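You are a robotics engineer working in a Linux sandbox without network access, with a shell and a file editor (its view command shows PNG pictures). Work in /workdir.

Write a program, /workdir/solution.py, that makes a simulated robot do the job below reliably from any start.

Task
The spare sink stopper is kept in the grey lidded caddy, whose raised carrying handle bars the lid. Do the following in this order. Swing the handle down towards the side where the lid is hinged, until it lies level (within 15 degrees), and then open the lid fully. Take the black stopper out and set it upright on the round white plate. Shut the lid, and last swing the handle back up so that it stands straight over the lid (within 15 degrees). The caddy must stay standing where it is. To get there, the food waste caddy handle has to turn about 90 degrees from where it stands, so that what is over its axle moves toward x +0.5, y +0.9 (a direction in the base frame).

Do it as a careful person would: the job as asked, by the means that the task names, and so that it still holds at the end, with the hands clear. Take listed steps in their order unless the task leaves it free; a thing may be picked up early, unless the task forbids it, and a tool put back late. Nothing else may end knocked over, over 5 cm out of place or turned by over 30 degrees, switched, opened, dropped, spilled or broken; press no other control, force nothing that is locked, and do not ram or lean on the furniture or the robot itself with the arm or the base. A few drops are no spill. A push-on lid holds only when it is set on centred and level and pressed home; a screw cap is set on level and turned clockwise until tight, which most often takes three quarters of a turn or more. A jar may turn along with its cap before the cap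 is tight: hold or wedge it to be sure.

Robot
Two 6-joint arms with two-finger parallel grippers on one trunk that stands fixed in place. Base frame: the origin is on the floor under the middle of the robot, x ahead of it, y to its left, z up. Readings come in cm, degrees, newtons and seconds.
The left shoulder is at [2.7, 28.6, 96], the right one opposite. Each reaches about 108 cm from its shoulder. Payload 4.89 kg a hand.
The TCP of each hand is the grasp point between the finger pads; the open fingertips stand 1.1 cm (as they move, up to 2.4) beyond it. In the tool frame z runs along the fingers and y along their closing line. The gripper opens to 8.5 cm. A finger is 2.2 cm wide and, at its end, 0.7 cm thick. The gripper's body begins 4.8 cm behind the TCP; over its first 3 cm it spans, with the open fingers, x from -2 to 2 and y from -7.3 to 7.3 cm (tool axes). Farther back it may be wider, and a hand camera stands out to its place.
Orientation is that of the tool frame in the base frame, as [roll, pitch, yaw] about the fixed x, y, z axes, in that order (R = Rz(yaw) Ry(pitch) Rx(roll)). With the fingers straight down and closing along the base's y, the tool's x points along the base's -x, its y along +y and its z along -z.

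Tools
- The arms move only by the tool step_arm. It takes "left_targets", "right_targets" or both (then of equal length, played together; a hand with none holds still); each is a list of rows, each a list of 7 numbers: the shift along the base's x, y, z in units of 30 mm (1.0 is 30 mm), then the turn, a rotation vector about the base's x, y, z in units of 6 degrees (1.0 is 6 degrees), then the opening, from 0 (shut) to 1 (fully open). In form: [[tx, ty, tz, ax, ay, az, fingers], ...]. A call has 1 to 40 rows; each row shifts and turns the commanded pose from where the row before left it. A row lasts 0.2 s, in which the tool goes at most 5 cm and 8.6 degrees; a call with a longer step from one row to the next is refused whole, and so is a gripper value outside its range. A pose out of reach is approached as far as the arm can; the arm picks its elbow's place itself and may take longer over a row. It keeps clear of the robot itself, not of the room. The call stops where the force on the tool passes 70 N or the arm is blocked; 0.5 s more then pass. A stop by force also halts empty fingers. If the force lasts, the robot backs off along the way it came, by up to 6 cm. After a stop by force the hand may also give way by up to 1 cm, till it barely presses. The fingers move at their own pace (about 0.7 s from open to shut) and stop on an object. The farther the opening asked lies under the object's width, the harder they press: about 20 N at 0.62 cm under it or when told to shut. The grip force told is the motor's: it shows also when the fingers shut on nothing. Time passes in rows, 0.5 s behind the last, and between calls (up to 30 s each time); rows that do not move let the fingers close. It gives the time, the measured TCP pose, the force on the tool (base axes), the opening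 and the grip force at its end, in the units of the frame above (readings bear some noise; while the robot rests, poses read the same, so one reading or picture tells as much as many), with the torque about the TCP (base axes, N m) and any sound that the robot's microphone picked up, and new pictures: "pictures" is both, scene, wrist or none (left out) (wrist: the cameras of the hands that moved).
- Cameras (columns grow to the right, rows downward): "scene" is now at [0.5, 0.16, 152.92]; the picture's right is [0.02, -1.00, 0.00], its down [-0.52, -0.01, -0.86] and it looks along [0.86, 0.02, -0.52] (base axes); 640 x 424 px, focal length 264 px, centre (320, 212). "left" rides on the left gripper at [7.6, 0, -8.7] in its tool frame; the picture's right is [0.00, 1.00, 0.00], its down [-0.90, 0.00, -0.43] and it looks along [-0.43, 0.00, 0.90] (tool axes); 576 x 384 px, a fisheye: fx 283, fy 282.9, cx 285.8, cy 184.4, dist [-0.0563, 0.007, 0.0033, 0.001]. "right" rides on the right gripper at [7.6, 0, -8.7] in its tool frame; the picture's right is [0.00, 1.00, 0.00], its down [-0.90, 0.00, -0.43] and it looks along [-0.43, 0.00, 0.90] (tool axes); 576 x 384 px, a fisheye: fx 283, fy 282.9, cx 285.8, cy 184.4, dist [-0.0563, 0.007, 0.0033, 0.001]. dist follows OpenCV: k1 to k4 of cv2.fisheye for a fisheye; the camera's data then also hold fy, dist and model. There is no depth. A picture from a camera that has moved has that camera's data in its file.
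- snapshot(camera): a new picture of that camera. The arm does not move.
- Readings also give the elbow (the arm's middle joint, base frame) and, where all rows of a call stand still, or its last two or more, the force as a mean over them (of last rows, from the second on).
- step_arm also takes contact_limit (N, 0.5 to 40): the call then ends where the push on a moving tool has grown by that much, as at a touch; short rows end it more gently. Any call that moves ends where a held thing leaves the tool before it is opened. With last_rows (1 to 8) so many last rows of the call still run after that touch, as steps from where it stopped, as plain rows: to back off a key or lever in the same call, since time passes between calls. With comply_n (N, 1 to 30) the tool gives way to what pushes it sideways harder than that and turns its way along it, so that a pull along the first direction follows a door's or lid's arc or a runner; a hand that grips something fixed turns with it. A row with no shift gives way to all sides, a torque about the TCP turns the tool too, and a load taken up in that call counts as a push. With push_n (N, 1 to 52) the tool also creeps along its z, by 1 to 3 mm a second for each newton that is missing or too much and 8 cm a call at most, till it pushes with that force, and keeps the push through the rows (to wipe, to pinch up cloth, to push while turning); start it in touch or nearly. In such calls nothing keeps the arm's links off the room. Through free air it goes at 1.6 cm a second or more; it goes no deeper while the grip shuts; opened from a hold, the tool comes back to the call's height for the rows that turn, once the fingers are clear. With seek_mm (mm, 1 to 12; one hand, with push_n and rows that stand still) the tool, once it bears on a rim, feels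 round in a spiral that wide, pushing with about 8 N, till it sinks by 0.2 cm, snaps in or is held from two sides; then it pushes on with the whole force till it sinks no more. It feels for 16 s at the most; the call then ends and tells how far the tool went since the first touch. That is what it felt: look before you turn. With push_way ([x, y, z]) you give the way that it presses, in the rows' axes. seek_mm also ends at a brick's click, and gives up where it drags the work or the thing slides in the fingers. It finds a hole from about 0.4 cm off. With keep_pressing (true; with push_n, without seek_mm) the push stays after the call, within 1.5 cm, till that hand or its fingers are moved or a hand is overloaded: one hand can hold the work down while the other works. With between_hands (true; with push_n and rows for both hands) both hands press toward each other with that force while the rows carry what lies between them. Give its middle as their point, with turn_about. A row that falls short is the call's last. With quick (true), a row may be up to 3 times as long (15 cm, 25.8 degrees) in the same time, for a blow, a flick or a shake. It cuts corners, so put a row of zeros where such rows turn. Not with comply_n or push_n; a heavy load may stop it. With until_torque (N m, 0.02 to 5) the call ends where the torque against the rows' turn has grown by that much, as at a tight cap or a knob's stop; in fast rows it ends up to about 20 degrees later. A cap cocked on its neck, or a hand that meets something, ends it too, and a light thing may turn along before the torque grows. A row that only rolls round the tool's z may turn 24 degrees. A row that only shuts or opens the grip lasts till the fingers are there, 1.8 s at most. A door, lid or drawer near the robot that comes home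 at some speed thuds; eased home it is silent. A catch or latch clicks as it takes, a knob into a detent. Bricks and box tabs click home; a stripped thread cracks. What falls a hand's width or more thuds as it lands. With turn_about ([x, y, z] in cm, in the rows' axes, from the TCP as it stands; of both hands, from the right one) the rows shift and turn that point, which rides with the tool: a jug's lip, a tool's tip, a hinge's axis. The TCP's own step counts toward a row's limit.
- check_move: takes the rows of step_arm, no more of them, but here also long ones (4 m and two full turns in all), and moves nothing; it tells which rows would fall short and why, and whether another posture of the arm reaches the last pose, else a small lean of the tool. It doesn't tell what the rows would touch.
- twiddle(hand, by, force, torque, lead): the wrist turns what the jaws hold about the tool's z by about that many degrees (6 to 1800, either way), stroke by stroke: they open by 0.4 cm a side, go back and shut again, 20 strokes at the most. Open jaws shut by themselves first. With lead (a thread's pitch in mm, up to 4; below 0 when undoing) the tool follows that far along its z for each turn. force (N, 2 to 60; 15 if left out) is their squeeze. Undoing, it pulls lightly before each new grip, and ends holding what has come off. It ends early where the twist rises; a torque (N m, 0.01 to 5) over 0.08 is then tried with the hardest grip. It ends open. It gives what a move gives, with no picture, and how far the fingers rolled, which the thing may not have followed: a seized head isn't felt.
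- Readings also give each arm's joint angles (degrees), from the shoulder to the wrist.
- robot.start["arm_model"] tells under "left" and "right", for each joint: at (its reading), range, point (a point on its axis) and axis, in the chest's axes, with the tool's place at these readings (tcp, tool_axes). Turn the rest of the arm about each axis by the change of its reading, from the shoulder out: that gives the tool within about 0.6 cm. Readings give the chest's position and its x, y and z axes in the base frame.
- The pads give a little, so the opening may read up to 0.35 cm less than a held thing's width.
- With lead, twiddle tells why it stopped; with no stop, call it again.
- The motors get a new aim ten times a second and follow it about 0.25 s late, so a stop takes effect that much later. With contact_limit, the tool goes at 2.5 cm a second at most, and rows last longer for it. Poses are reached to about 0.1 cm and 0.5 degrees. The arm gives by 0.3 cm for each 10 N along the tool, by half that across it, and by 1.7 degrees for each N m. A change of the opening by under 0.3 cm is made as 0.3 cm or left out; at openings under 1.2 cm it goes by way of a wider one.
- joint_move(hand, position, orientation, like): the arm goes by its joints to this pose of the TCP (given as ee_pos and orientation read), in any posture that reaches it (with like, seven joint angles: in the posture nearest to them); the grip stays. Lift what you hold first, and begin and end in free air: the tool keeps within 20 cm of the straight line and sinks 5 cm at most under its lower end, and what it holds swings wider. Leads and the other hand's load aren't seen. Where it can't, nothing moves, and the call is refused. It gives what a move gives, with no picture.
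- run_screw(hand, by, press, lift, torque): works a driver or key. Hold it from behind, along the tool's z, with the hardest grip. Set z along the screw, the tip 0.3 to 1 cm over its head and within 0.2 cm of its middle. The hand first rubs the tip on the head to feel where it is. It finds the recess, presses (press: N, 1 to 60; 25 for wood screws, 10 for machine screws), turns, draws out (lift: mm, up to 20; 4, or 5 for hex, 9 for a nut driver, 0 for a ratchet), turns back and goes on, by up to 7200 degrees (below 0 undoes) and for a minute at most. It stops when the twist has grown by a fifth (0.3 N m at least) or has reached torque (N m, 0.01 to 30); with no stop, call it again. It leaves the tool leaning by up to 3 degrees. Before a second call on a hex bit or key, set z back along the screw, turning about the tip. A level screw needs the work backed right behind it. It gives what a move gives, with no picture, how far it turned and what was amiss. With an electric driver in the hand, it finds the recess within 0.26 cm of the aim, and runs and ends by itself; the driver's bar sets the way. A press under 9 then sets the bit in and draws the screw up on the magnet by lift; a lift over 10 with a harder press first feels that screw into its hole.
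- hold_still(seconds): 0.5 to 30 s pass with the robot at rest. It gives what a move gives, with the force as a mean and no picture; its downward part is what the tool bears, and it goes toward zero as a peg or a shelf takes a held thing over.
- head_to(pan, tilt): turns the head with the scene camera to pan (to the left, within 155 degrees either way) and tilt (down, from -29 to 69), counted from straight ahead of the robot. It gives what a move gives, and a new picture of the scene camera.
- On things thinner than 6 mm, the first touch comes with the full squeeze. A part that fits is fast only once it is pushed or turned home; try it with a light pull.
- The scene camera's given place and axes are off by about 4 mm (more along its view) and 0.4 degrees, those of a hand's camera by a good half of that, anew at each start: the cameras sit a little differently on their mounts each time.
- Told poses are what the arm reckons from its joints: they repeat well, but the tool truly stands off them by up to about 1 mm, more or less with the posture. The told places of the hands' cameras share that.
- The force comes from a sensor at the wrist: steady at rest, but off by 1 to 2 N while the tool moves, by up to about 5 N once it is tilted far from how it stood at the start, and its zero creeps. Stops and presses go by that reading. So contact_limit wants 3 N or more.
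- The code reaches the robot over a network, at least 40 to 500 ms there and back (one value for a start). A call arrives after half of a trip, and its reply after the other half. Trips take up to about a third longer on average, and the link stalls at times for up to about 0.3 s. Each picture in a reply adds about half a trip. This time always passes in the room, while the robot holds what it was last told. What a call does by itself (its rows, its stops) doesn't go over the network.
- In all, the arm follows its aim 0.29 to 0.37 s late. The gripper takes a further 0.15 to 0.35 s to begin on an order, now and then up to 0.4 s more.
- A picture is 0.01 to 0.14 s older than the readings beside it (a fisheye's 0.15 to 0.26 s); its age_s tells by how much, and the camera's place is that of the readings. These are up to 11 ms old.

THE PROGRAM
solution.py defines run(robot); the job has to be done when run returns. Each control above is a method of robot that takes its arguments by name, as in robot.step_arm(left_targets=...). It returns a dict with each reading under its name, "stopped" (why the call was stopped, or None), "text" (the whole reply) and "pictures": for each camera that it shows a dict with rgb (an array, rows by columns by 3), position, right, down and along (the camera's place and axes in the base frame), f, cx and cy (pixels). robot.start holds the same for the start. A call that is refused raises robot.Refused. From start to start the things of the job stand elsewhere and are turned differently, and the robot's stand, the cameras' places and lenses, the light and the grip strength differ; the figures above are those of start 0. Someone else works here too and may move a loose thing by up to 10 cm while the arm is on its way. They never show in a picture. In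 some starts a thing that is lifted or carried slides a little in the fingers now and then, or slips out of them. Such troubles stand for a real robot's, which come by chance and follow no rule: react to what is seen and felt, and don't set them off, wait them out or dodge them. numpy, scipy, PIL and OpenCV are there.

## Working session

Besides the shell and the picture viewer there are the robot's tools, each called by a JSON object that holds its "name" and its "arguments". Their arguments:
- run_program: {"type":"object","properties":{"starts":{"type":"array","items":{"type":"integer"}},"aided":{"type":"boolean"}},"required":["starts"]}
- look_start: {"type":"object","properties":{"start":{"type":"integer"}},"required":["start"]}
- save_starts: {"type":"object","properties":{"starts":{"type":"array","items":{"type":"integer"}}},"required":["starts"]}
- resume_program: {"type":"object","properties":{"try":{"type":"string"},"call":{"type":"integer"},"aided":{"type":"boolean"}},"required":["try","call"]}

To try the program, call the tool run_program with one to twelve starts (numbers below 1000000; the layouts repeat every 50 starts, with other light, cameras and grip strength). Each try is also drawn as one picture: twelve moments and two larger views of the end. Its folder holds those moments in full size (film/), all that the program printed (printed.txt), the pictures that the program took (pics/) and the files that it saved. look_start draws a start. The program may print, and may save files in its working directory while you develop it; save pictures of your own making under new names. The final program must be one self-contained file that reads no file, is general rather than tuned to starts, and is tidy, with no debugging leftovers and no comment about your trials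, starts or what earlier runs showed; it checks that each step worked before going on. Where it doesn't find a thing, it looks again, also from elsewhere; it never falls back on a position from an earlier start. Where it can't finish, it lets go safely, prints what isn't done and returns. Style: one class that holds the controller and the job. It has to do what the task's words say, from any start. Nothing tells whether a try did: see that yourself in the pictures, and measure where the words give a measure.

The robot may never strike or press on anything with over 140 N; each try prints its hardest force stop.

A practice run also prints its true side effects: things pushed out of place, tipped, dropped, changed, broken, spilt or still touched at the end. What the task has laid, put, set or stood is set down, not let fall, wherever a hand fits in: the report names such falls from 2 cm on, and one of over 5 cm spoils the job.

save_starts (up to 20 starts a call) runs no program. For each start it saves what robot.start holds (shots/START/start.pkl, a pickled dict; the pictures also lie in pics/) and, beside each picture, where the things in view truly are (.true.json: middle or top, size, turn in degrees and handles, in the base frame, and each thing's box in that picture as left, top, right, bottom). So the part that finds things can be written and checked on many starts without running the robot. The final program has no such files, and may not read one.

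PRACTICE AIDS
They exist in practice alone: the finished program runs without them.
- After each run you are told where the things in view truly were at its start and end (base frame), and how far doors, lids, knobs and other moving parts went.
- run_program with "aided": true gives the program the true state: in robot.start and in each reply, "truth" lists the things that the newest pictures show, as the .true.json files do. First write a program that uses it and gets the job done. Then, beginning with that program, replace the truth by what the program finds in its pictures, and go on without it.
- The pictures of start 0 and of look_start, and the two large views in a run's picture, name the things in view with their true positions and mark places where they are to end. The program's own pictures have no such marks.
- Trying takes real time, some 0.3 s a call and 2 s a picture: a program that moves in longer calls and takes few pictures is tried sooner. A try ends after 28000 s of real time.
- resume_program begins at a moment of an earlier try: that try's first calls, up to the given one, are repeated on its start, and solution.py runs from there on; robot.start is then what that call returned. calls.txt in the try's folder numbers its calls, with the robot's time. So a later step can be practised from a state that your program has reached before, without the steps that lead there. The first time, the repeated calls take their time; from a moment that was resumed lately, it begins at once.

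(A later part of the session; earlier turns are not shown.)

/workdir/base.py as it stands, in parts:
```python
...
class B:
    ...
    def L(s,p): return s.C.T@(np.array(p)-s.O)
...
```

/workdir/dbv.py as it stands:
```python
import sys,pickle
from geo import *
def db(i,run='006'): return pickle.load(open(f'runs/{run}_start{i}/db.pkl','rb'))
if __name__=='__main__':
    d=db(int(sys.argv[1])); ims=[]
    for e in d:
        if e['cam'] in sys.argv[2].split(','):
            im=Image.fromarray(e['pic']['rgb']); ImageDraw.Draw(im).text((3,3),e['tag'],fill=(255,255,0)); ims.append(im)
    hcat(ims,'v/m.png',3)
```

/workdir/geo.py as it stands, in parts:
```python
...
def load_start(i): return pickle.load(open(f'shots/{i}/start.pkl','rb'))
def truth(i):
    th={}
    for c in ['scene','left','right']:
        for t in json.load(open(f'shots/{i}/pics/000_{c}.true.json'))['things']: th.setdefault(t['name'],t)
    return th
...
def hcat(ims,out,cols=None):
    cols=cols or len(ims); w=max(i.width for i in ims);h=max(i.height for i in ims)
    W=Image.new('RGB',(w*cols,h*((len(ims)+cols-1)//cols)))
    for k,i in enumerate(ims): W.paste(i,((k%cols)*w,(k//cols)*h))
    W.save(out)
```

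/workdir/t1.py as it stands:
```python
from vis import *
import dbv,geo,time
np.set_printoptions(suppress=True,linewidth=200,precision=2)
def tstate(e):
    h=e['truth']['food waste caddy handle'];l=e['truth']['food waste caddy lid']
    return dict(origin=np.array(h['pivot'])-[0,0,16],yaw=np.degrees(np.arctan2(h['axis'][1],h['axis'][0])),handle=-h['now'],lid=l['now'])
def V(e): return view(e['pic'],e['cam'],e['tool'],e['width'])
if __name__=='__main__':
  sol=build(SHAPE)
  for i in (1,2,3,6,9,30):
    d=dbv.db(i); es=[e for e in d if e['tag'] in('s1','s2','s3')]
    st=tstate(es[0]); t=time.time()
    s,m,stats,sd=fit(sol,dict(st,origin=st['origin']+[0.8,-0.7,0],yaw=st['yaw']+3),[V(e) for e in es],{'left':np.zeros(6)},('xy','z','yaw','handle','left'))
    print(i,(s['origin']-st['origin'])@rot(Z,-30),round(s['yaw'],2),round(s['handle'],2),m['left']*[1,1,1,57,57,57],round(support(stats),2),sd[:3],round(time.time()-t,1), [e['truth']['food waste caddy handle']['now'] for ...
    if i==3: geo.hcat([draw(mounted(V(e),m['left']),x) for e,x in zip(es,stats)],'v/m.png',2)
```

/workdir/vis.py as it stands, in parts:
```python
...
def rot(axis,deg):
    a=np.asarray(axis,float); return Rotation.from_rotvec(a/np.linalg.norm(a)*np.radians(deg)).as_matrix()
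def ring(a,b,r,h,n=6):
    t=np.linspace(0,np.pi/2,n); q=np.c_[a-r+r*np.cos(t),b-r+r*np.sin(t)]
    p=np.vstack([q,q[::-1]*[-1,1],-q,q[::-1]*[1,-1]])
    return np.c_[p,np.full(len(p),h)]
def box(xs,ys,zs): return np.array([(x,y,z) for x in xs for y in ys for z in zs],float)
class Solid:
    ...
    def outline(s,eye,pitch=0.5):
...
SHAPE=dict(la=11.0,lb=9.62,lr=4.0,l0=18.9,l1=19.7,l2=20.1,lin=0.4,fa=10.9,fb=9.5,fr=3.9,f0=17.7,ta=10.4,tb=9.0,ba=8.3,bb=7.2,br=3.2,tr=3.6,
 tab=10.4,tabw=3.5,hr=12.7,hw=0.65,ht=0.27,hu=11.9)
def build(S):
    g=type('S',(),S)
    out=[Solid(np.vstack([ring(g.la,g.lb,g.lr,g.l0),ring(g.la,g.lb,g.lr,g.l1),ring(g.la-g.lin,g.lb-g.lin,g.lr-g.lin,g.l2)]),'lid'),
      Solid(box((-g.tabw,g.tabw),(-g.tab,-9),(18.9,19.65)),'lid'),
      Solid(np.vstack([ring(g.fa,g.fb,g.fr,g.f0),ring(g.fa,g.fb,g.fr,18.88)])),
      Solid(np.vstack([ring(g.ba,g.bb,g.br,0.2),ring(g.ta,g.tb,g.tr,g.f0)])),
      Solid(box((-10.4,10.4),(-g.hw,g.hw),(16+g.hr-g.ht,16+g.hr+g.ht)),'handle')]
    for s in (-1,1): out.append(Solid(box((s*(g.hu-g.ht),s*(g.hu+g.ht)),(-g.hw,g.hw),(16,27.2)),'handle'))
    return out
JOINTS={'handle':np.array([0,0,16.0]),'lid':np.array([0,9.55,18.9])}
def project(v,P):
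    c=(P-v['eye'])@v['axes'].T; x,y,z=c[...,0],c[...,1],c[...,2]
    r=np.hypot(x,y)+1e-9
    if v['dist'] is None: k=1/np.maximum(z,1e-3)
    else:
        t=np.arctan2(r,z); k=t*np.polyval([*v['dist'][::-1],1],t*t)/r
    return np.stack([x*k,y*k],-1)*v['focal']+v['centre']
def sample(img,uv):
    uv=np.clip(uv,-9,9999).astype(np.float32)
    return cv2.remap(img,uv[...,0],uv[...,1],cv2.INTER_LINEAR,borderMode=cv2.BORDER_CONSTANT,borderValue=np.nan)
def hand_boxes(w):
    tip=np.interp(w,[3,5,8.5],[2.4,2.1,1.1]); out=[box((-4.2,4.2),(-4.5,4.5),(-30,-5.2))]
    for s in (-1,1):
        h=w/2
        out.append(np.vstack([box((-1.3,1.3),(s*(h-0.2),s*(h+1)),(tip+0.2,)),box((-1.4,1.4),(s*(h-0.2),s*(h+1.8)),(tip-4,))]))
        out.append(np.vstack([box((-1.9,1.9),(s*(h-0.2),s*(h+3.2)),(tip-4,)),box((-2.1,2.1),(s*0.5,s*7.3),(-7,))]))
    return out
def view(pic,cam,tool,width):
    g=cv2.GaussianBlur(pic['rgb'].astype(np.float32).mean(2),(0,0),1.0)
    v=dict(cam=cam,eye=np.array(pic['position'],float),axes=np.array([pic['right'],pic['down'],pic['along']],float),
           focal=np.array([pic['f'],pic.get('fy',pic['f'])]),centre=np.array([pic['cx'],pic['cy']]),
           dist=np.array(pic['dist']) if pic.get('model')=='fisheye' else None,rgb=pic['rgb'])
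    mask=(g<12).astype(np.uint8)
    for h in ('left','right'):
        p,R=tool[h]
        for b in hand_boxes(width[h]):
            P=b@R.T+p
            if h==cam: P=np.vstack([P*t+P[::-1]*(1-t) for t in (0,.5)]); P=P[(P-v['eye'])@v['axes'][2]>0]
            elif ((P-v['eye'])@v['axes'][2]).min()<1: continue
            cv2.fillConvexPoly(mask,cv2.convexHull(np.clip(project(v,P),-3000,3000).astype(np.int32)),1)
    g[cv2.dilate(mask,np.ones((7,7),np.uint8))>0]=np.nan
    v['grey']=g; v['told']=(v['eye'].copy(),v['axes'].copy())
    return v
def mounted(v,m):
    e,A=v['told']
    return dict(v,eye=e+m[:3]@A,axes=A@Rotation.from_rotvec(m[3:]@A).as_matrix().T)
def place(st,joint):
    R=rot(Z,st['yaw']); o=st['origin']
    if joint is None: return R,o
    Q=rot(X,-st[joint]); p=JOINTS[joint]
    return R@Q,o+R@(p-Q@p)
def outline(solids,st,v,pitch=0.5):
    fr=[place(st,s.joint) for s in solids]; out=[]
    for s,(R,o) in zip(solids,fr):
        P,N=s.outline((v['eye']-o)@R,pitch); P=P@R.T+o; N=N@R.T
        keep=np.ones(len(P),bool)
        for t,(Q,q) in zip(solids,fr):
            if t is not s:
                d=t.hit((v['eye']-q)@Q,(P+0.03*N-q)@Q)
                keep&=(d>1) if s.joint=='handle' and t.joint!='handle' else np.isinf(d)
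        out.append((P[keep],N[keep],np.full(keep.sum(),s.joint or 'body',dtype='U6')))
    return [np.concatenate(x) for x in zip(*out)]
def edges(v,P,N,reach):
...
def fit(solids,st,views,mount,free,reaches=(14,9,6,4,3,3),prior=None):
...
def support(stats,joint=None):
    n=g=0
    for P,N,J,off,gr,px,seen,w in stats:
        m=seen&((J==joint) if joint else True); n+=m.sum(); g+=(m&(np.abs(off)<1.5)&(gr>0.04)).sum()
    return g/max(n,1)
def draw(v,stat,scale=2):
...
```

View /workdir/v/m.png

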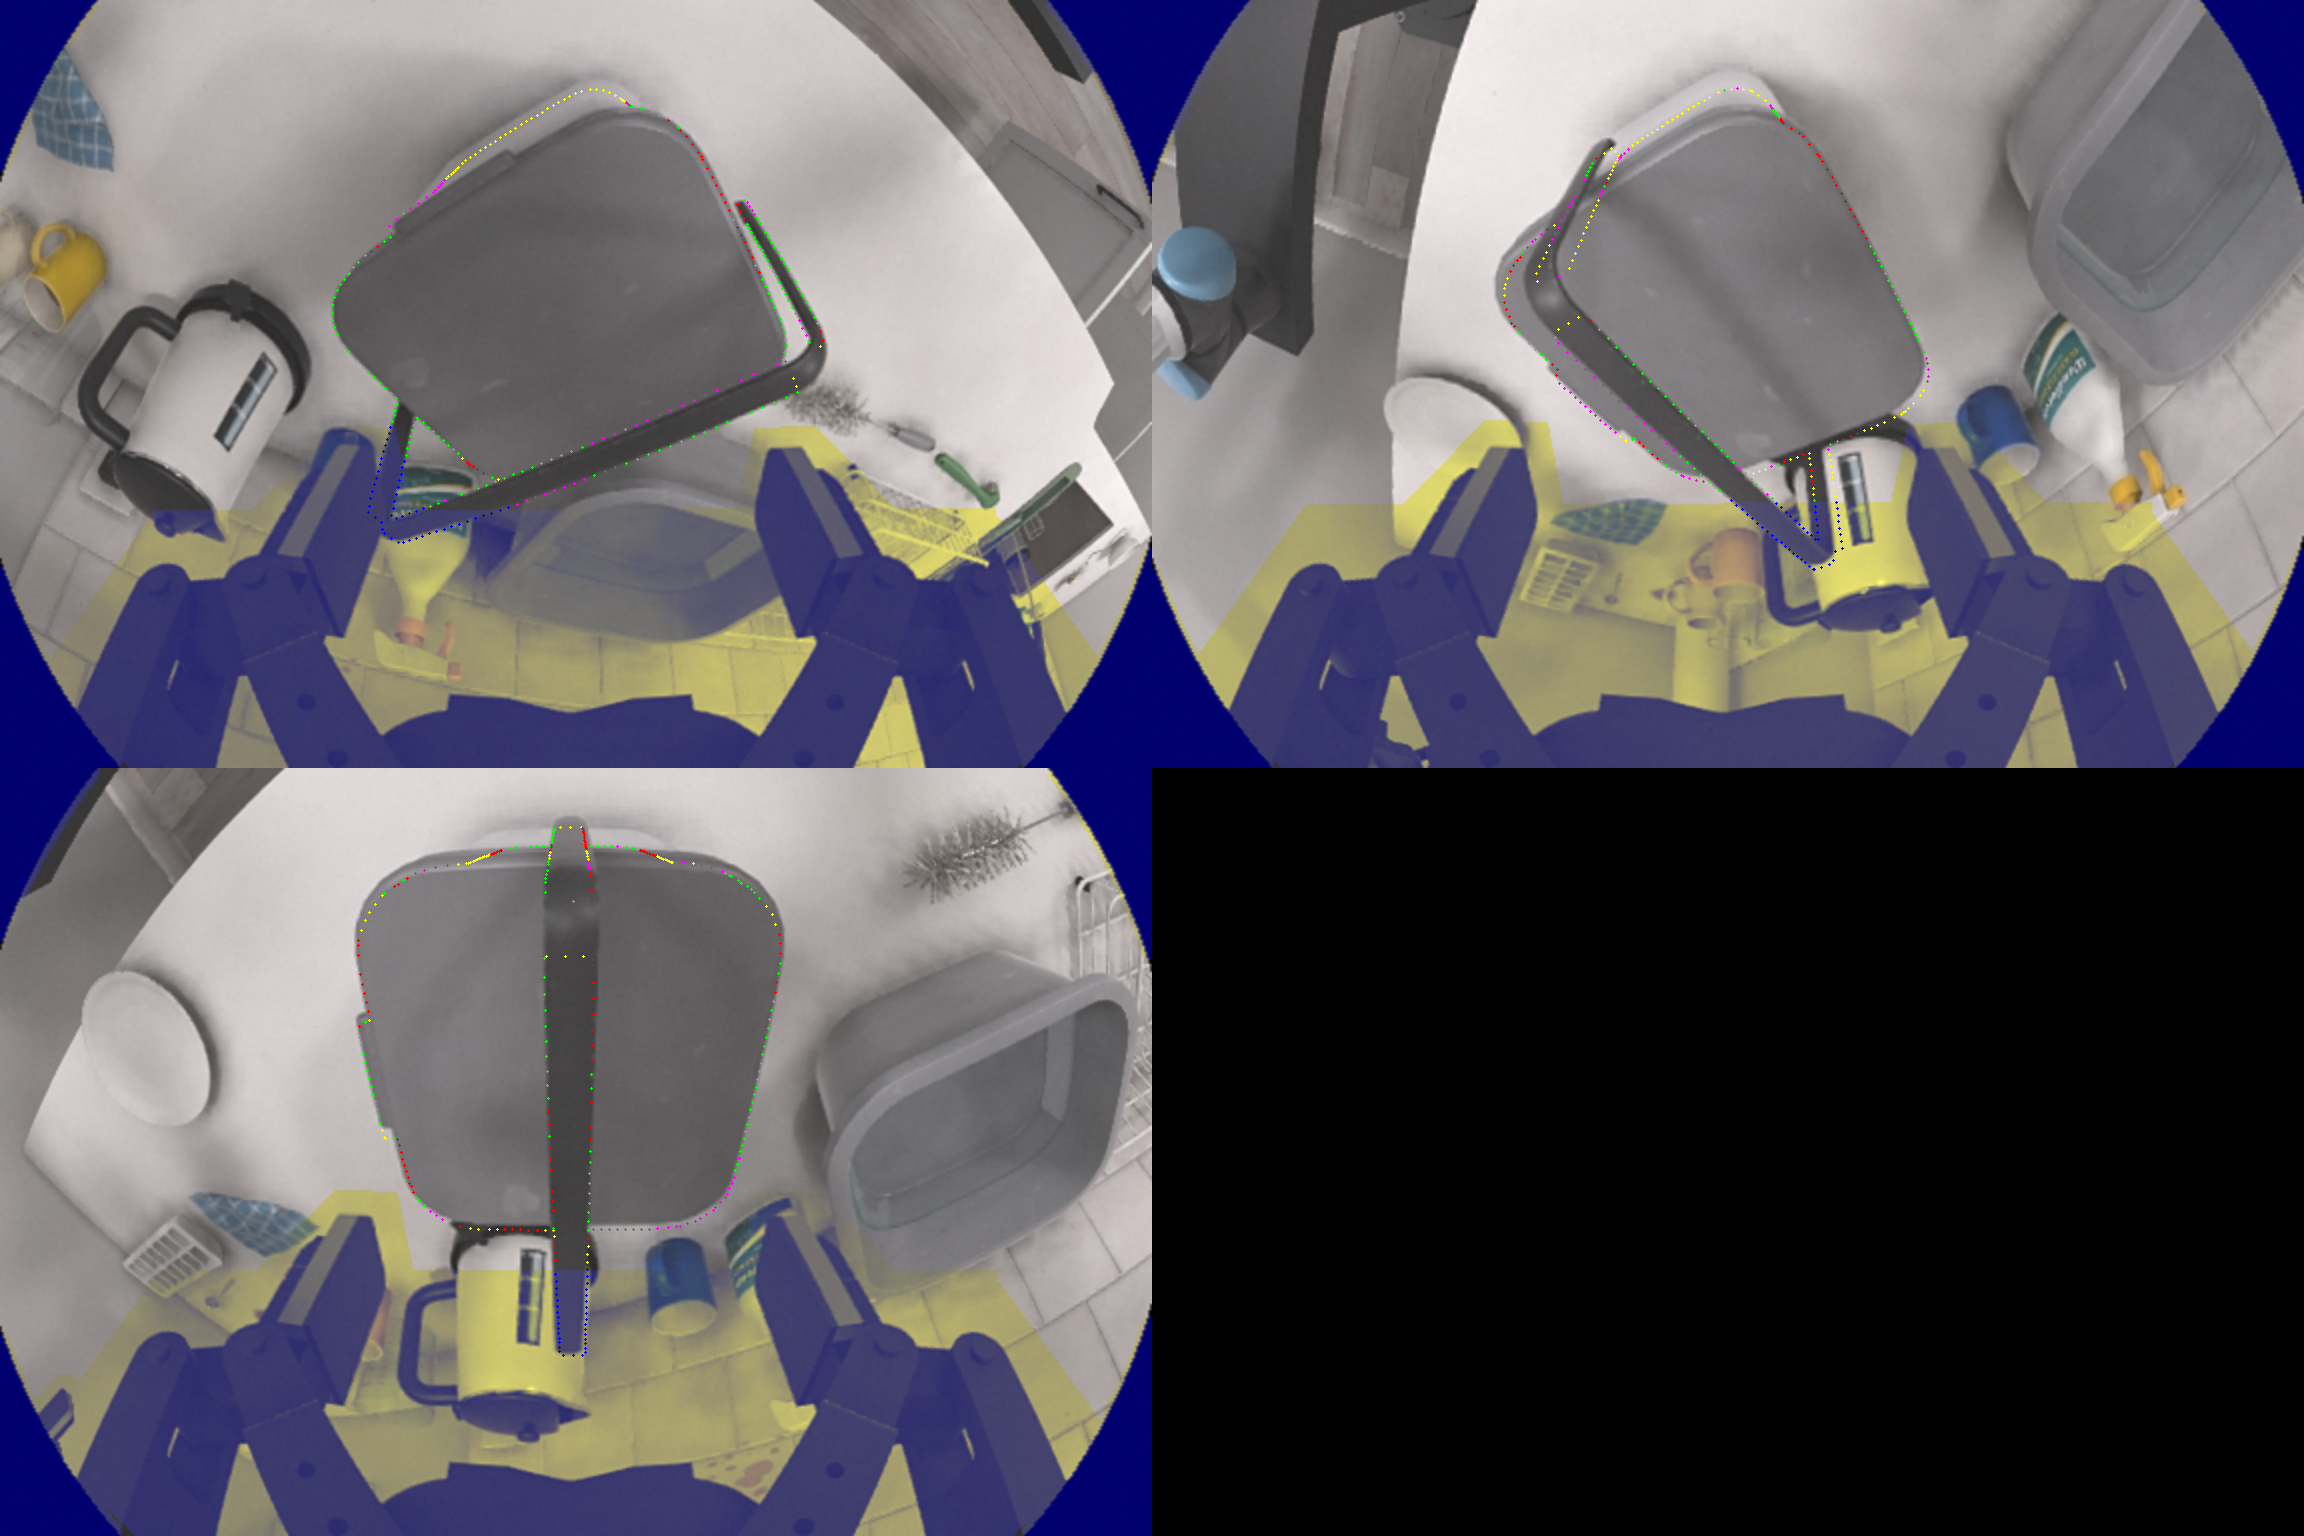

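```bash
cd /workdir && python - <<'EOF'
s=open('vis.py').read()
s=s.replace("out=[box((-4.2,4.2),(-4.5,4.5),(-30,-5.2))]","out=[np.vstack([box((-2,2),(-3,3),(-4.8,)),box((-4,4),(-4.5,4.5),(-8,-30))])]")
s=s.replace("if h==cam: P=np.vstack([P*t+P[::-1]*(1-t) for t in (0,.5)]); P=P[(P-v['eye'])@v['axes'][2]>0]","if h==cam: P=P[(P-v['eye'])@v['axes'][2]>0]")
s=s.replace("ring(g.ta,g.tb,g.tr,g.f0)])),","ring(g.ta,g.tb,g.tr,g.f0)]),'wall'),")
s=s.replace("if joint is None: return R,o","if joint not in JOINTS: return R,o")
s=s.replace("""        P,N=s.outline((v['eye']-o)@R,pitch);""","""        if s.joint=='wall': continue
        P,N=s.outline((v['eye']-o)@R,pitch);""")
s=s.replace("(d>1) if s.joint=='handle' and t.joint!='handle' else","(d>1) if t.joint=='wall' or s.joint=='handle' and t.joint!='handle' else")
s+='''
def contrast(v,P,N,eps,cap=0.25):
    out,inn=(sample(v['grey'],project(v,P+s*eps*N)) for s in (1,-1))
    return np.nan_to_num(np.clip(2*(out-inn)/(out+inn)/cap,-0.5,1))
def grid(c,half,step):
    a=np.arange(-half[0],half[0]+1e-6,step); b=np.arange(-half[1],half[1]+1e-6,step)
    return np.array([(x,y,0) for x in a for y in b])
def search(solids,st,views,half,step,yaws,pitch=1.5):
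    G=grid(0,half,step); best=(-9,None); allsc=[]
    for dy in yaws:
        s=dict(st,yaw=st['yaw']+dy); sc=0
        for v in views:
            P,N,J=outline(solids,s,v,pitch)
            sc=sc+contrast(v,P+G[:,None],N,max(0.6*step,0.25)).mean(1)/len(views)
        i=sc.argmax(); allsc.append(sc)
        if sc[i]>best[0]: best=(sc[i],dict(s,origin=s['origin']+G[i]))
    far=np.linalg.norm(st['origin']+G-best[1]['origin'],axis=1)>6
    return best[1],best[0],(np.array(allsc)[:,far].max() if far.any() else 0)
'''
open('vis.py','w').write(s)
EOF
cat > t2.py <<'EOF'
from t1 import *
from geo import load_start,truth
sol=build(SHAPE)
def sviews(s):
    tool={h:(np.array(s[h+'_ee_pos']),Rotation.from_euler('xyz',s[h+'_orientation'],degrees=True).as_matrix()) for h in('left','right')}
    return [view(p,c,tool,{h:s[h+'_grip_width'] for h in tool}) for c,p in s['pictures'].items()]
if __name__=='__main__':
  for i in range(0,40):
    s=load_start(i); vs=sviews(s); t=time.time(); tr=tstate(dict(truth=truth(i)))
    st=dict(origin=np.array([63,5,91.5]),yaw=-29,handle=0,lid=0)
    a,sc,other=search(sol,st,vs,(24,36),1.5,range(-45,46,15),2.0)
    b,sc2,_=search(sol,a,vs,(2,2),0.5,range(-12,13,3))
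    print(i,a['origin']-tr['origin'],a['yaw'],round(sc,2),round(other,2),'|',b['origin']-tr['origin'],b['yaw'],round(sc2,2),round(time.time()-t,1))
EOF
python t2.py
```

```text
0 [ 0.5 -0.5  0. ] -29 0.35 0.2 | [0. 0. 0.] -26 0.29 1.3
1 [-0.5 -0.5  0. ] -29 0.39 0.2 | [0. 0. 0.] -29 0.47 1.4
2 [ 0.  -0.5  0. ] -29 0.52 0.22 | [0. 0. 0.] -29 0.47 1.1
3 [0.5 0.  0. ] -29 0.39 0.22 | [0. 0. 0.] -29 0.33 1.4
4 [ 0.5 -0.5  0. ] -29 0.38 0.19 | [0. 0. 0.] -29 0.33 1.2
5 [ 0.5 -0.5  0. ] -29 0.33 0.18 | [0. 0. 0.] -29 0.32 1.3
6 [0.  0.5 0. ] -29 0.45 0.21 | [0.5 0.  0. ] -29 0.35 1.3
7 [ 0.  -0.5  0. ] -29 0.49 0.2 | [0. 0. 0.] -29 0.47 1.3
8 [-0.5  0.   0. ] -29 0.46 0.21 | [0.5 0.  0. ] -29 0.41 1.6
9 [-2.   0.5  0. ] -29 0.3 0.19 | [-1.  0.  0.] -29 0.33 1.6
10 [ 0.5 -1.   0. ] -29 0.3 0.2 | [0.5 0.  0. ] -29 0.34 1.1
11 [-0.5 -0.5  0. ] -29 0.55 0.22 | [0. 0. 0.] -29 0.43 1.3
12 [-0.5 -1.   0. ] -29 0.37 0.24 | [0. 0. 0.] -29 0.41 1.3
13 [ 0.  -0.5  0. ] -29 0.53 0.21 | [0. 0. 0.] -29 0.49 1.3
14 [ 0.5 -0.5  0. ] -29 0.37 0.21 | [-0.5 -0.5  0. ] -29 0.3 1.1
15 [-0.5  0.5  0. ] -29 0.38 0.18 | [0.5 0.5 0. ] -26 0.24 1.2
16 [-0.5 -0.5  0. ] -29 0.3 0.23 | [0. 0. 0.] -29 0.36 1.4
17 [-1.  -0.5  0. ] -29 0.38 0.19 | [0. 0. 0.] -29 0.37 1.4
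18 [-0.5 -0.5  0. ] -29 0.36 0.2 | [0. 0. 0.] -29 0.45 1.3
19 [ 0.  -0.5  0. ] -29 0.58 0.22 | [0.5 0.  0. ] -29 0.51 1.3
20 [-0.5  0.   0. ] -29 0.47 0.19 | [0. 0. 0.] -29 0.43 1.2
21 [ 1.  -0.5  0. ] -29 0.41 0.22 | [0. 0. 0.] -29 0.4 1.2
22 [ 0.5 -1.   0. ] -29 0.35 0.2 | [ 0.  -0.5  0. ] -29 0.28 1.1
23 [-1.  -0.5  0. ] -29 0.38 0.17 | [0. 0. 0.] -29 0.29 1.4
24 [ 0. -1.  0.] -29 0.5 0.23 | [ 0.  -0.5  0. ] -29 0.54 1.3
25 [1. 0. 0.] -29 0.46 0.21 | [0.5 0.  0. ] -29 0.45 1.3
26 [ 1.  -0.5  0. ] -29 0.42 0.23 | [0. 0. 0.] -29 0.35 1.4
27 [-1.  0.  0.] -29 0.39 0.25 | [-0.5  0.   0. ] -29 0.35 1.3
28 [-0.5  0.   0. ] -29 0.49 0.2 | [0. 0. 0.] -29 0.36 1.2
29 [-0.5 -0.5  0. ] -29 0.34 0.21 | [0. 0. 0.] -29 0.4 1.5
30 [0. 0. 0.] -29 0.55 0.21 | [0. 0. 0.] -29 0.54 1.4
31 [-0.5  0.5  0. ] -29 0.41 0.2 | [0.5 0.  0. ] -29 0.43 1.3
32 [ 0.5 -0.5  0. ] -29 0.3 0.19 | [0. 0. 0.] -29 0.3 1.4
33 [ 0.  -0.5  0. ] -29 0.6 0.22 | [ 0.  -0.5  0. ] -29 0.54 1.1
34 [ 0.5 -0.5  0. ] -29 0.37 0.17 | [0. 0. 0.] -29 0.35 1.3
35 [-0.5  0.5  0. ] -29 0.41 0.2 | [0. 0. 0.] -29 0.33 1.1
36 [-0.5 -0.5  0. ] -29 0.47 0.21 | [0. 0. 0.] -29 0.44 1.0
37 [-0.5 -1.   0. ] -29 0.33 0.2 | [0. 0. 0.] -26 0.35 1.3
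38 [ 0.5 -0.5  0. ] -29 0.29 0.16 | [0. 0. 0.] -29 0.32 1.2
39 [0. 0. 0.] -29 0.53 0.22 | [0. 0. 0.] -29 0.45 1.3
```

```bash
cd /workdir && cat > t3.py <<'EOF'
from t1 import *
import sys
sol=build(SHAPE)
for i in (1,2,3,6,9,30):
    d=dbv.db(i); es=[e for e in d if e['tag'] in('s1','s2','s3')]
    st=tstate(es[0]); t=time.time(); vs=[V(e) for e in es]
    a,sc,_=search(sol,dict(st,origin=st['origin']+[0.8,-0.7,0],yaw=st['yaw']+3),vs,(2,2),0.4,range(-6,7,2))
    s,m,stats,sd=fit(sol,a,vs,{'left':np.zeros(6)},('xy','z','yaw','handle','left'),reaches=(8,8,6,6,5,4,4,3,3,3))
    print(i,round(sc,2),(s['origin']-st['origin'])@rot(Z,-30),round(s['yaw'],2),round(s['handle'],2),m['left']*[1,1,1,57,57,57],round(support(stats),2),sd[:3],round(time.time()-t,1))
    if i==int(sys.argv[1]): geo.hcat([draw(mounted(V(e),m['left']),x).crop((200,0,1000,620)) for e,x in zip(es,stats)],'v/m.png',2)
EOF
python t3.py 3
```

```text
1 0.65 [ 0.    0.17 -0.43] -29.76 0.18 [-0.08 -0.08 -0.08 -0.09 -0.03 -0.04] 0.86 [0.03 0.04 0.25] 0.4
2 0.75 [ 0.01 -0.06 -0.06] -29.88 0.18 [ 0.05 -0.21 -0.23  0.08  0.14 -0.06] 0.84 [0.03 0.04 0.25] 0.4
3 0.82 [0.18 0.03 0.02] -30.08 -0.12 [ 0.15  0.15  0.08 -0.01  0.13 -0.04] 0.84 [0.03 0.04 0.25] 0.4
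6 0.75 [0.2  0.19 0.23] -30.19 -0.19 [ 0.13 -0.03  0.    0.02 -0.1  -0.05] 0.86 [0.03 0.04 0.25] 0.4
9 0.52 [ 0.04 -0.03 -0.25] -30.34 -0.04 [ 0.02  0.35  0.29 -0.24 -0.08  0.03] 0.86 [0.03 0.04 0.25] 0.4
30 0.83 [-0.03 -0.    0.14] -30.18 -0.07 [-0.01  0.02  0.01 -0.05  0.01 -0.05] 0.83 [0.03 0.04 0.25] 0.4
```

View /workdir/v/m.png

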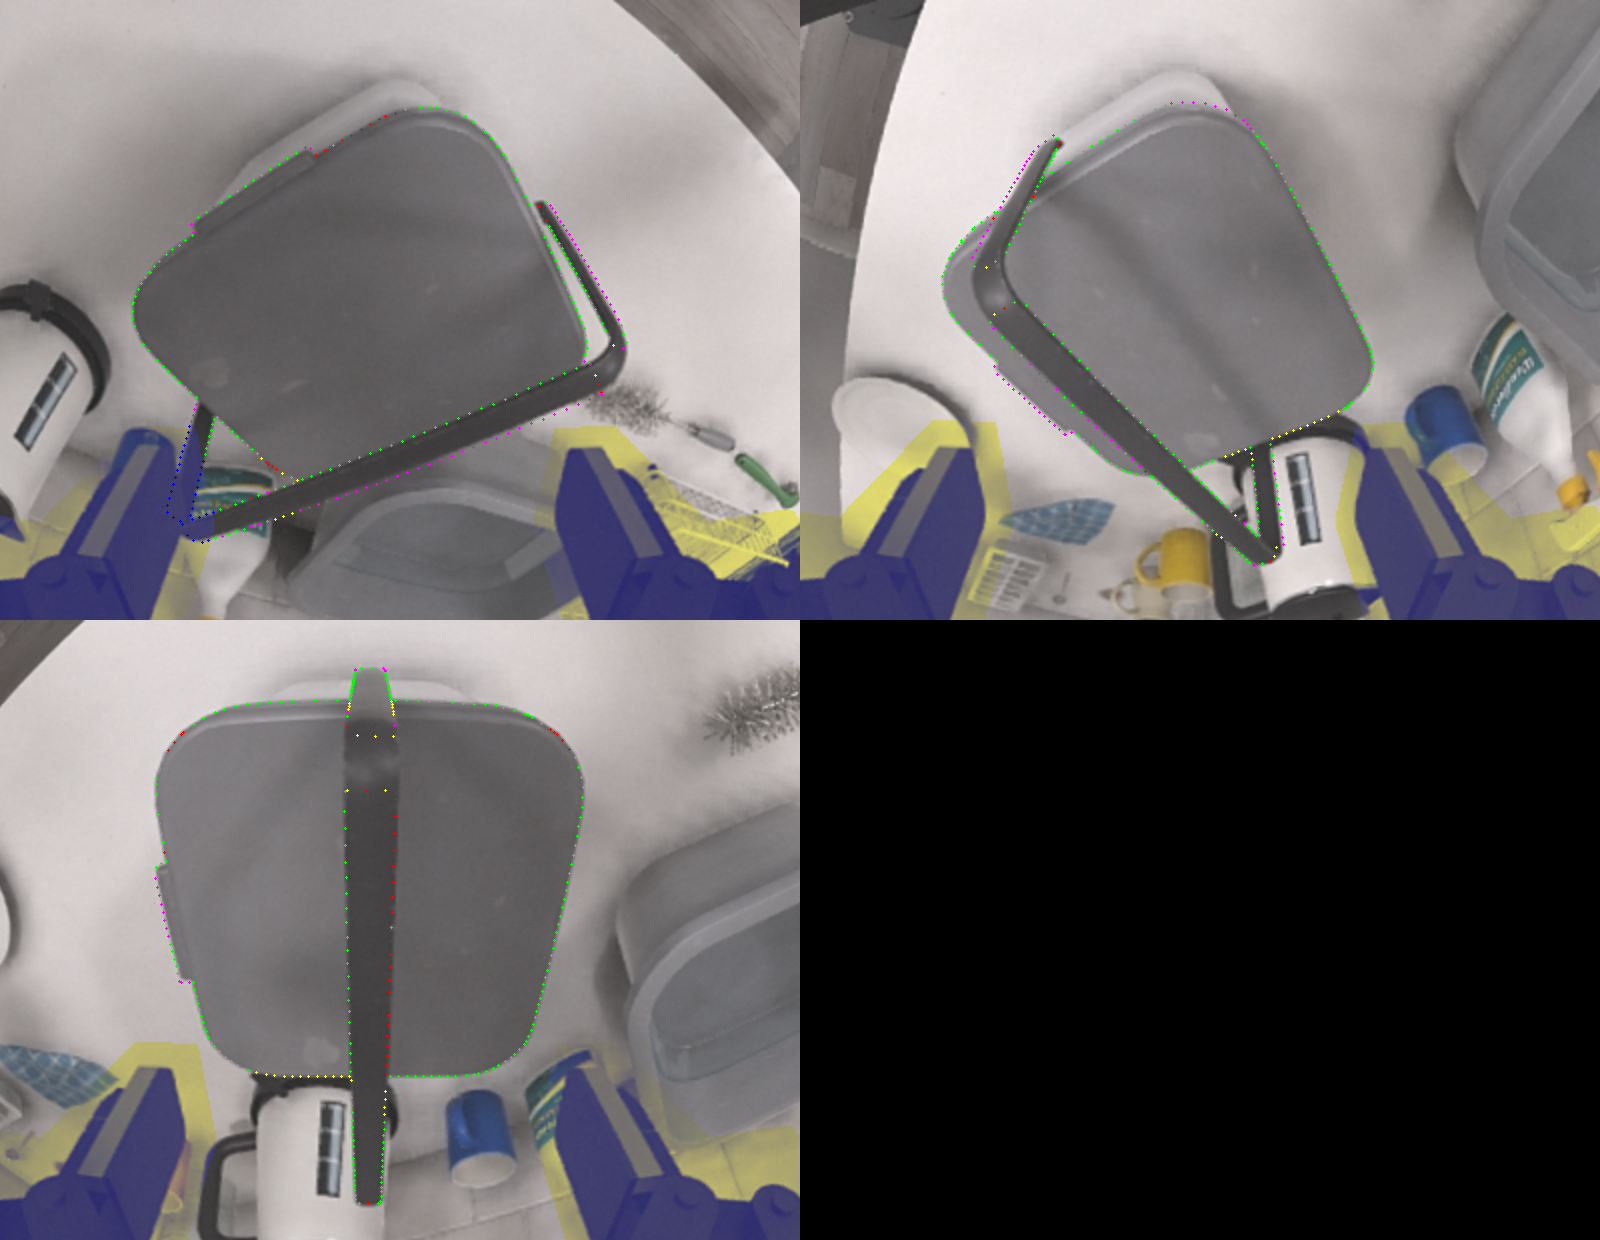

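```bash
cd /workdir && python - <<'EOF'
s=open('vis.py').read()
s=s.replace("hu=11.9)","hu=11.9,hc=0.2,tab1=19.65,tabr=0.4)")
s=s.replace("Solid(box((-g.tabw,g.tabw),(-g.tab,-9),(18.9,19.65)),'lid')","Solid(np.vstack([ring(g.tabw,1,g.tabr,h,3) for h in (18.9,g.tab1)])+[0,1-g.tab,0],'lid')")
s=s.replace("Solid(box((-10.4,10.4),(-g.hw,g.hw),(16+g.hr-g.ht,16+g.hr+g.ht)),'handle')]","Solid(strap(-10.4,10.4)[:,::-1]+[0,0,16+g.hr],'handle')]")
s=s.replace("Solid(box((s*(g.hu-g.ht),s*(g.hu+g.ht)),(-g.hw,g.hw),(16,27.2)),'handle')","Solid(strap(16,27.2)+[s*g.hu,0,0],'handle')")
s=s.replace("    out=[Solid(np.vstack([ring(g.la","    strap=lambda *e: np.vstack([ring(g.ht,g.hw,min(g.hc,g.ht-0.01),h,3) for h in e])\n    out=[Solid(np.vstack([ring(g.la")
open('vis.py','w').write(s)
EOF
cat > t4.py <<'EOF'
from t1 import *
import json
S=dict(SHAPE); data={}
for i in (1,2,3,6,9,30):
    d=dbv.db(i); s0=tstate(d[0]); L=[]
    for e in d:
        st=tstate(e)
        if e['cam']=='left' and np.abs(st['origin']-s0['origin']).max()<0.05 and abs(st['yaw']-s0['yaw'])<0.1 and e['tag']!='lifted':
            L.append((e['tag'],dict(st,yaw=-30),V(e)))
    data[i]=L; print(i,[l[0] for l in L])
mount={i:np.zeros(6) for i in data}
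def fitmount(sol,i,reaches):
    m=mount[i]; sig=np.array([0.25]*3+[0.005]*3)
    for reach in reaches:
        H=np.diag(1/sig**2); b=-m/sig**2
        for tag,st,v0 in data[i]:
            v=mounted(v0,m); P,N,J=outline(sol,st,v); off,g,px,seen=edges(v,P,N,reach)
            A=-np.c_[N@v['axes'].T,np.cross(P-v['eye'],N)@v['axes'].T]/px[:,None]
            w=seen*np.clip((g-0.03)/0.07,0,1)/(1+(off/(0.3*reach))**2)**2/6
            H+=A.T@(A*w[:,None]); b+=A.T@(w*off)
        m=m+np.linalg.solve(H,b)
    mount[i]=m
def cost(S):
    sol=build(S); c=n=0
    for i in data:
        for tag,st,v0 in data[i]:
            v=mounted(v0,mount[i]); P,N,J=outline(sol,st,v); off,g,px,seen=edges(v,P,N,4)
            w=seen*np.clip((g-0.03)/0.07,0,1); c+=(w*off**2/(off**2+2)).sum(); n+=w.sum()
    return c/n
sol=build(S)
for i in data: fitmount(sol,i,(14,14,10,10,8,8,6,6,4,4,3,3))
keys=['hu','hw','ht','hc','hr','la','lb','lr','l1','l2','lin','fa','fb','fr','f0','tab','tabw','tab1']
for it,h in enumerate((0.1,0.06,0.05,0.04)):
    c0=cost(S)
    for k in keys:
        hh=h*(3 if k in('lr','fr','lin') else 1)
        cp,cm=cost({**S,k:S[k]+hh}),cost({**S,k:max(0.02,S[k]-hh)})
        den=cp+cm-2*c0; d=np.clip(-(cp-cm)/2/den,-2,2) if den>0 else -np.sign(cp-cm)
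        T={**S,k:round(max(0.02,float(S[k]+d*hh)),3)}; c=cost(T)
        if c<c0: S,c0=T,c
    sol=build(S)
    for i in data: fitmount(sol,i,(4,3,3))
    print(it,cost(S),S,flush=True)
for i in data: print(i,mount[i]*[1,1,1,57,57,57])
json.dump(S,open('shape.json','w')); import pickle; pickle.dump(mount,open('mounts.pkl','wb'))
EOF
time python t4.py
```

```text
1 ['s1', 's2', 's3', 'side_down', 'top_down', 'before tab', 'lift', 'open', 'open', 'at open lid', 'shut', 'side_down', 'before handle', 'end']
2 ['s1', 's2', 's3']
3 ['s1', 's2', 's3']
6 ['s1', 's2', 's3']
9 ['s1', 's2', 's3', 'side_down', 'top_down', 'before tab', 'lift', 'open', 'open', 'at open lid', 'shut', 'side_down', 'before handle']
30 ['s1', 's2', 's3', 'side_down', 'top_down', 'before tab', 'lift', 'open', 'open', 'at open lid', 'shut', 'side_down', 'before handle']
0 0.22150258686215052 {'la': 11.0, 'lb': 9.66, 'lr': 4.0, 'l0': 18.9, 'l1': 19.706, 'l2': 20.085, 'lin': 0.4, 'fa': 10.884, 'fb': 9.564, 'fr': 3.9, 'f0': 17.8, 'ta': 10.4, 'tb': 9.0, 'ba': 8.3, 'bb': 7.2, 'br': 3.2, 'tr': 3.6, 'tab': 10.353, 'tabw': 3.5, 'hr': 12.701, 'hw': 0.668, 'ht': 0.238, 'hu': 11.841, 'hc': 0.2, 'tab1': 19.579, 'tabr': 0.4}
1 0.20580528926324784 {'la': 10.995, 'lb': 9.66, 'lr': 3.991, 'l0': 18.9, 'l1': 19.721, 'l2': 20.085, 'lin': 0.4, 'fa': 10.87, 'fb': 9.574, 'fr': 4.08, 'f0': 17.778, 'ta': 10.4, 'tb': 9.0, 'ba': 8.3, 'bb': 7.2, 'br': 3.2, 'tr': 3.6, 'tab': 10.353, 'tabw': 3.544, 'hr': 12.706, 'hw': 0.696, 'ht': 0.218, 'hu': 11.827, 'hc': 0.2, 'tab1': 19.566, 'tabr': 0.4}
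2 0.20172576844089637 {'la': 10.973, 'lb': 9.66, 'lr': 3.991, 'l0': 18.9, 'l1': 19.721, 'l2': 20.108, 'lin': 0.4, 'fa': 10.861, 'fb': 9.584, 'fr': 4.154, 'f0': 17.71, 'ta': 10.4, 'tb': 9.0, 'ba': 8.3, 'bb': 7.2, 'br': 3.2, 'tr': 3.6, 'tab': 10.349, 'tabw': 3.544, 'hr': 12.706, 'hw': 0.707, 'ht': 0.218, 'hu': 11.813, 'hc': 0.2, 'tab1': 19.566, 'tabr': 0.4}
3 0.19964710473770556 {'la': 10.967, 'lb': 9.66, 'lr': 3.998, 'l0': 18.9, 'l1': 19.721, 'l2': 20.108, 'lin': 0.4, 'fa': 10.839, 'fb': 9.584, 'fr': 4.154, 'f0': 17.71, 'ta': 10.4, 'tb': 9.0, 'ba': 8.3, 'bb': 7.2, 'br': 3.2, 'tr': 3.6, 'tab': 10.345, 'tabw': 3.544, 'hr': 12.706, 'hw': 0.707, 'ht': 0.218, 'hu': 11.802, 'hc': 0.2, 'tab1': 19.566, 'tabr': 0.4}
1 [-0.25  0.15 -0.35 -0.2  -0.01  0.13]
2 [ 0.04 -0.08 -0.25  0.21  0.22  0.11]
3 [ 0.11  0.21 -0.03  0.17  0.12 -0.09]
6 [ 0.01 -0.21  0.02  0.05 -0.25 -0.14]
9 [-0.06  0.59  0.13 -0.11  0.12 -0.01]
30 [-0.   -0.03  0.15 -0.1   0.02 -0.06]
real	1m48.940s
user	1m47.642s
sys	0m1.440s
```

```bash
cd /workdir && cat > t5.py <<'EOF'
from t1 import *
from PIL import Image,ImageDraw
ims=[]
for i in (1,2,3,6,9,30):
    d=dbv.db(i)
    for tag in ('in0','in1','in2','placed'):
        e=[e for e in d if e['tag']==tag and e['cam']=='right'][0]; v=V(e); c=np.array(e['truth']['sink stopper']['centre'])
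        a=np.arange(-7,7,1/22); P=np.zeros((len(a),len(a),3)); P[...,0]=c[0]-a[:,None]; P[...,1]=c[1]-a[None]; P[...,2]=93.7
        g=sample(e['pic']['rgb'].astype(np.float32).mean(2),project(v,P)); lo,hi=np.nanpercentile(g[50:-50,50:-50],[0.5,97 if tag!='placed' else 80])
        im=Image.fromarray(np.nan_to_num(np.clip((g-lo)/(hi-lo)*255,0,255)).astype(np.uint8)).convert('RGB'); D=ImageDraw.Draw(im); D.text((2,2),f"{i} {tag} {lo:.0f}-{hi:.0f} yaw {e['truth']['sink stopper']['yaw']}",fill=(255,255,0))
        for t in np.arange(0,6.28,0.2): D.point((154+4.6*22*np.cos(t),154+4.6*22*np.sin(t)),fill=(255,0,0))
        ims.append(im)
    print(e['truth']['sink stopper'])
geo.hcat([ims[4*(k%6)+k//6] for k in range(24)],'v/m.png',6)
EOF
python t5.py
```

```text
{'name': 'sink stopper', 'centre': [59.0, -18.0, 93.1], 'size': [9.2, 9.2, 1.9], 'yaw': -65.0, 'tilt': 0, 'foot_top_z': [92.1, 94.0], 'handles': [[59.0, -18.0, 93.6]]}
{'name': 'sink stopper', 'centre': [43.8, -33.6, 93.1], 'size': [9.2, 9.2, 1.9], 'yaw': -65.0, 'tilt': 0, 'foot_top_z': [92.1, 94.0], 'handles': [[43.8, -33.6, 93.6]]}
{'name': 'sink stopper', 'centre': [50.9, -38.4, 93.1], 'size': [9.2, 9.2, 1.9], 'yaw': -65.0, 'tilt': 0, 'foot_top_z': [92.1, 94.0], 'handles': [[50.9, -38.4, 93.6]]}
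{'name': 'sink stopper', 'centre': [40.4, -30.6, 93.1], 'size': [9.2, 9.2, 1.9], 'yaw': -65.0, 'tilt': 0, 'foot_top_z': [92.1, 94.0], 'handles': [[40.4, -30.6, 93.6]]}
{'name': 'sink stopper', 'centre': [65.6, -13.7, 93.1], 'size': [9.2, 9.2, 1.9], 'yaw': -65.0, 'tilt': 0, 'foot_top_z': [92.1, 94.0], 'handles': [[65.6, -13.7, 93.6]]}
{'name': 'sink stopper', 'centre': [47.7, -23.8, 93.1], 'size': [9.2, 9.2, 1.9], 'yaw': -65.0, 'tilt': 0, 'foot_top_z': [92.1, 94.0], 'handles': [[47.7, -23.8, 93.6]]}
```

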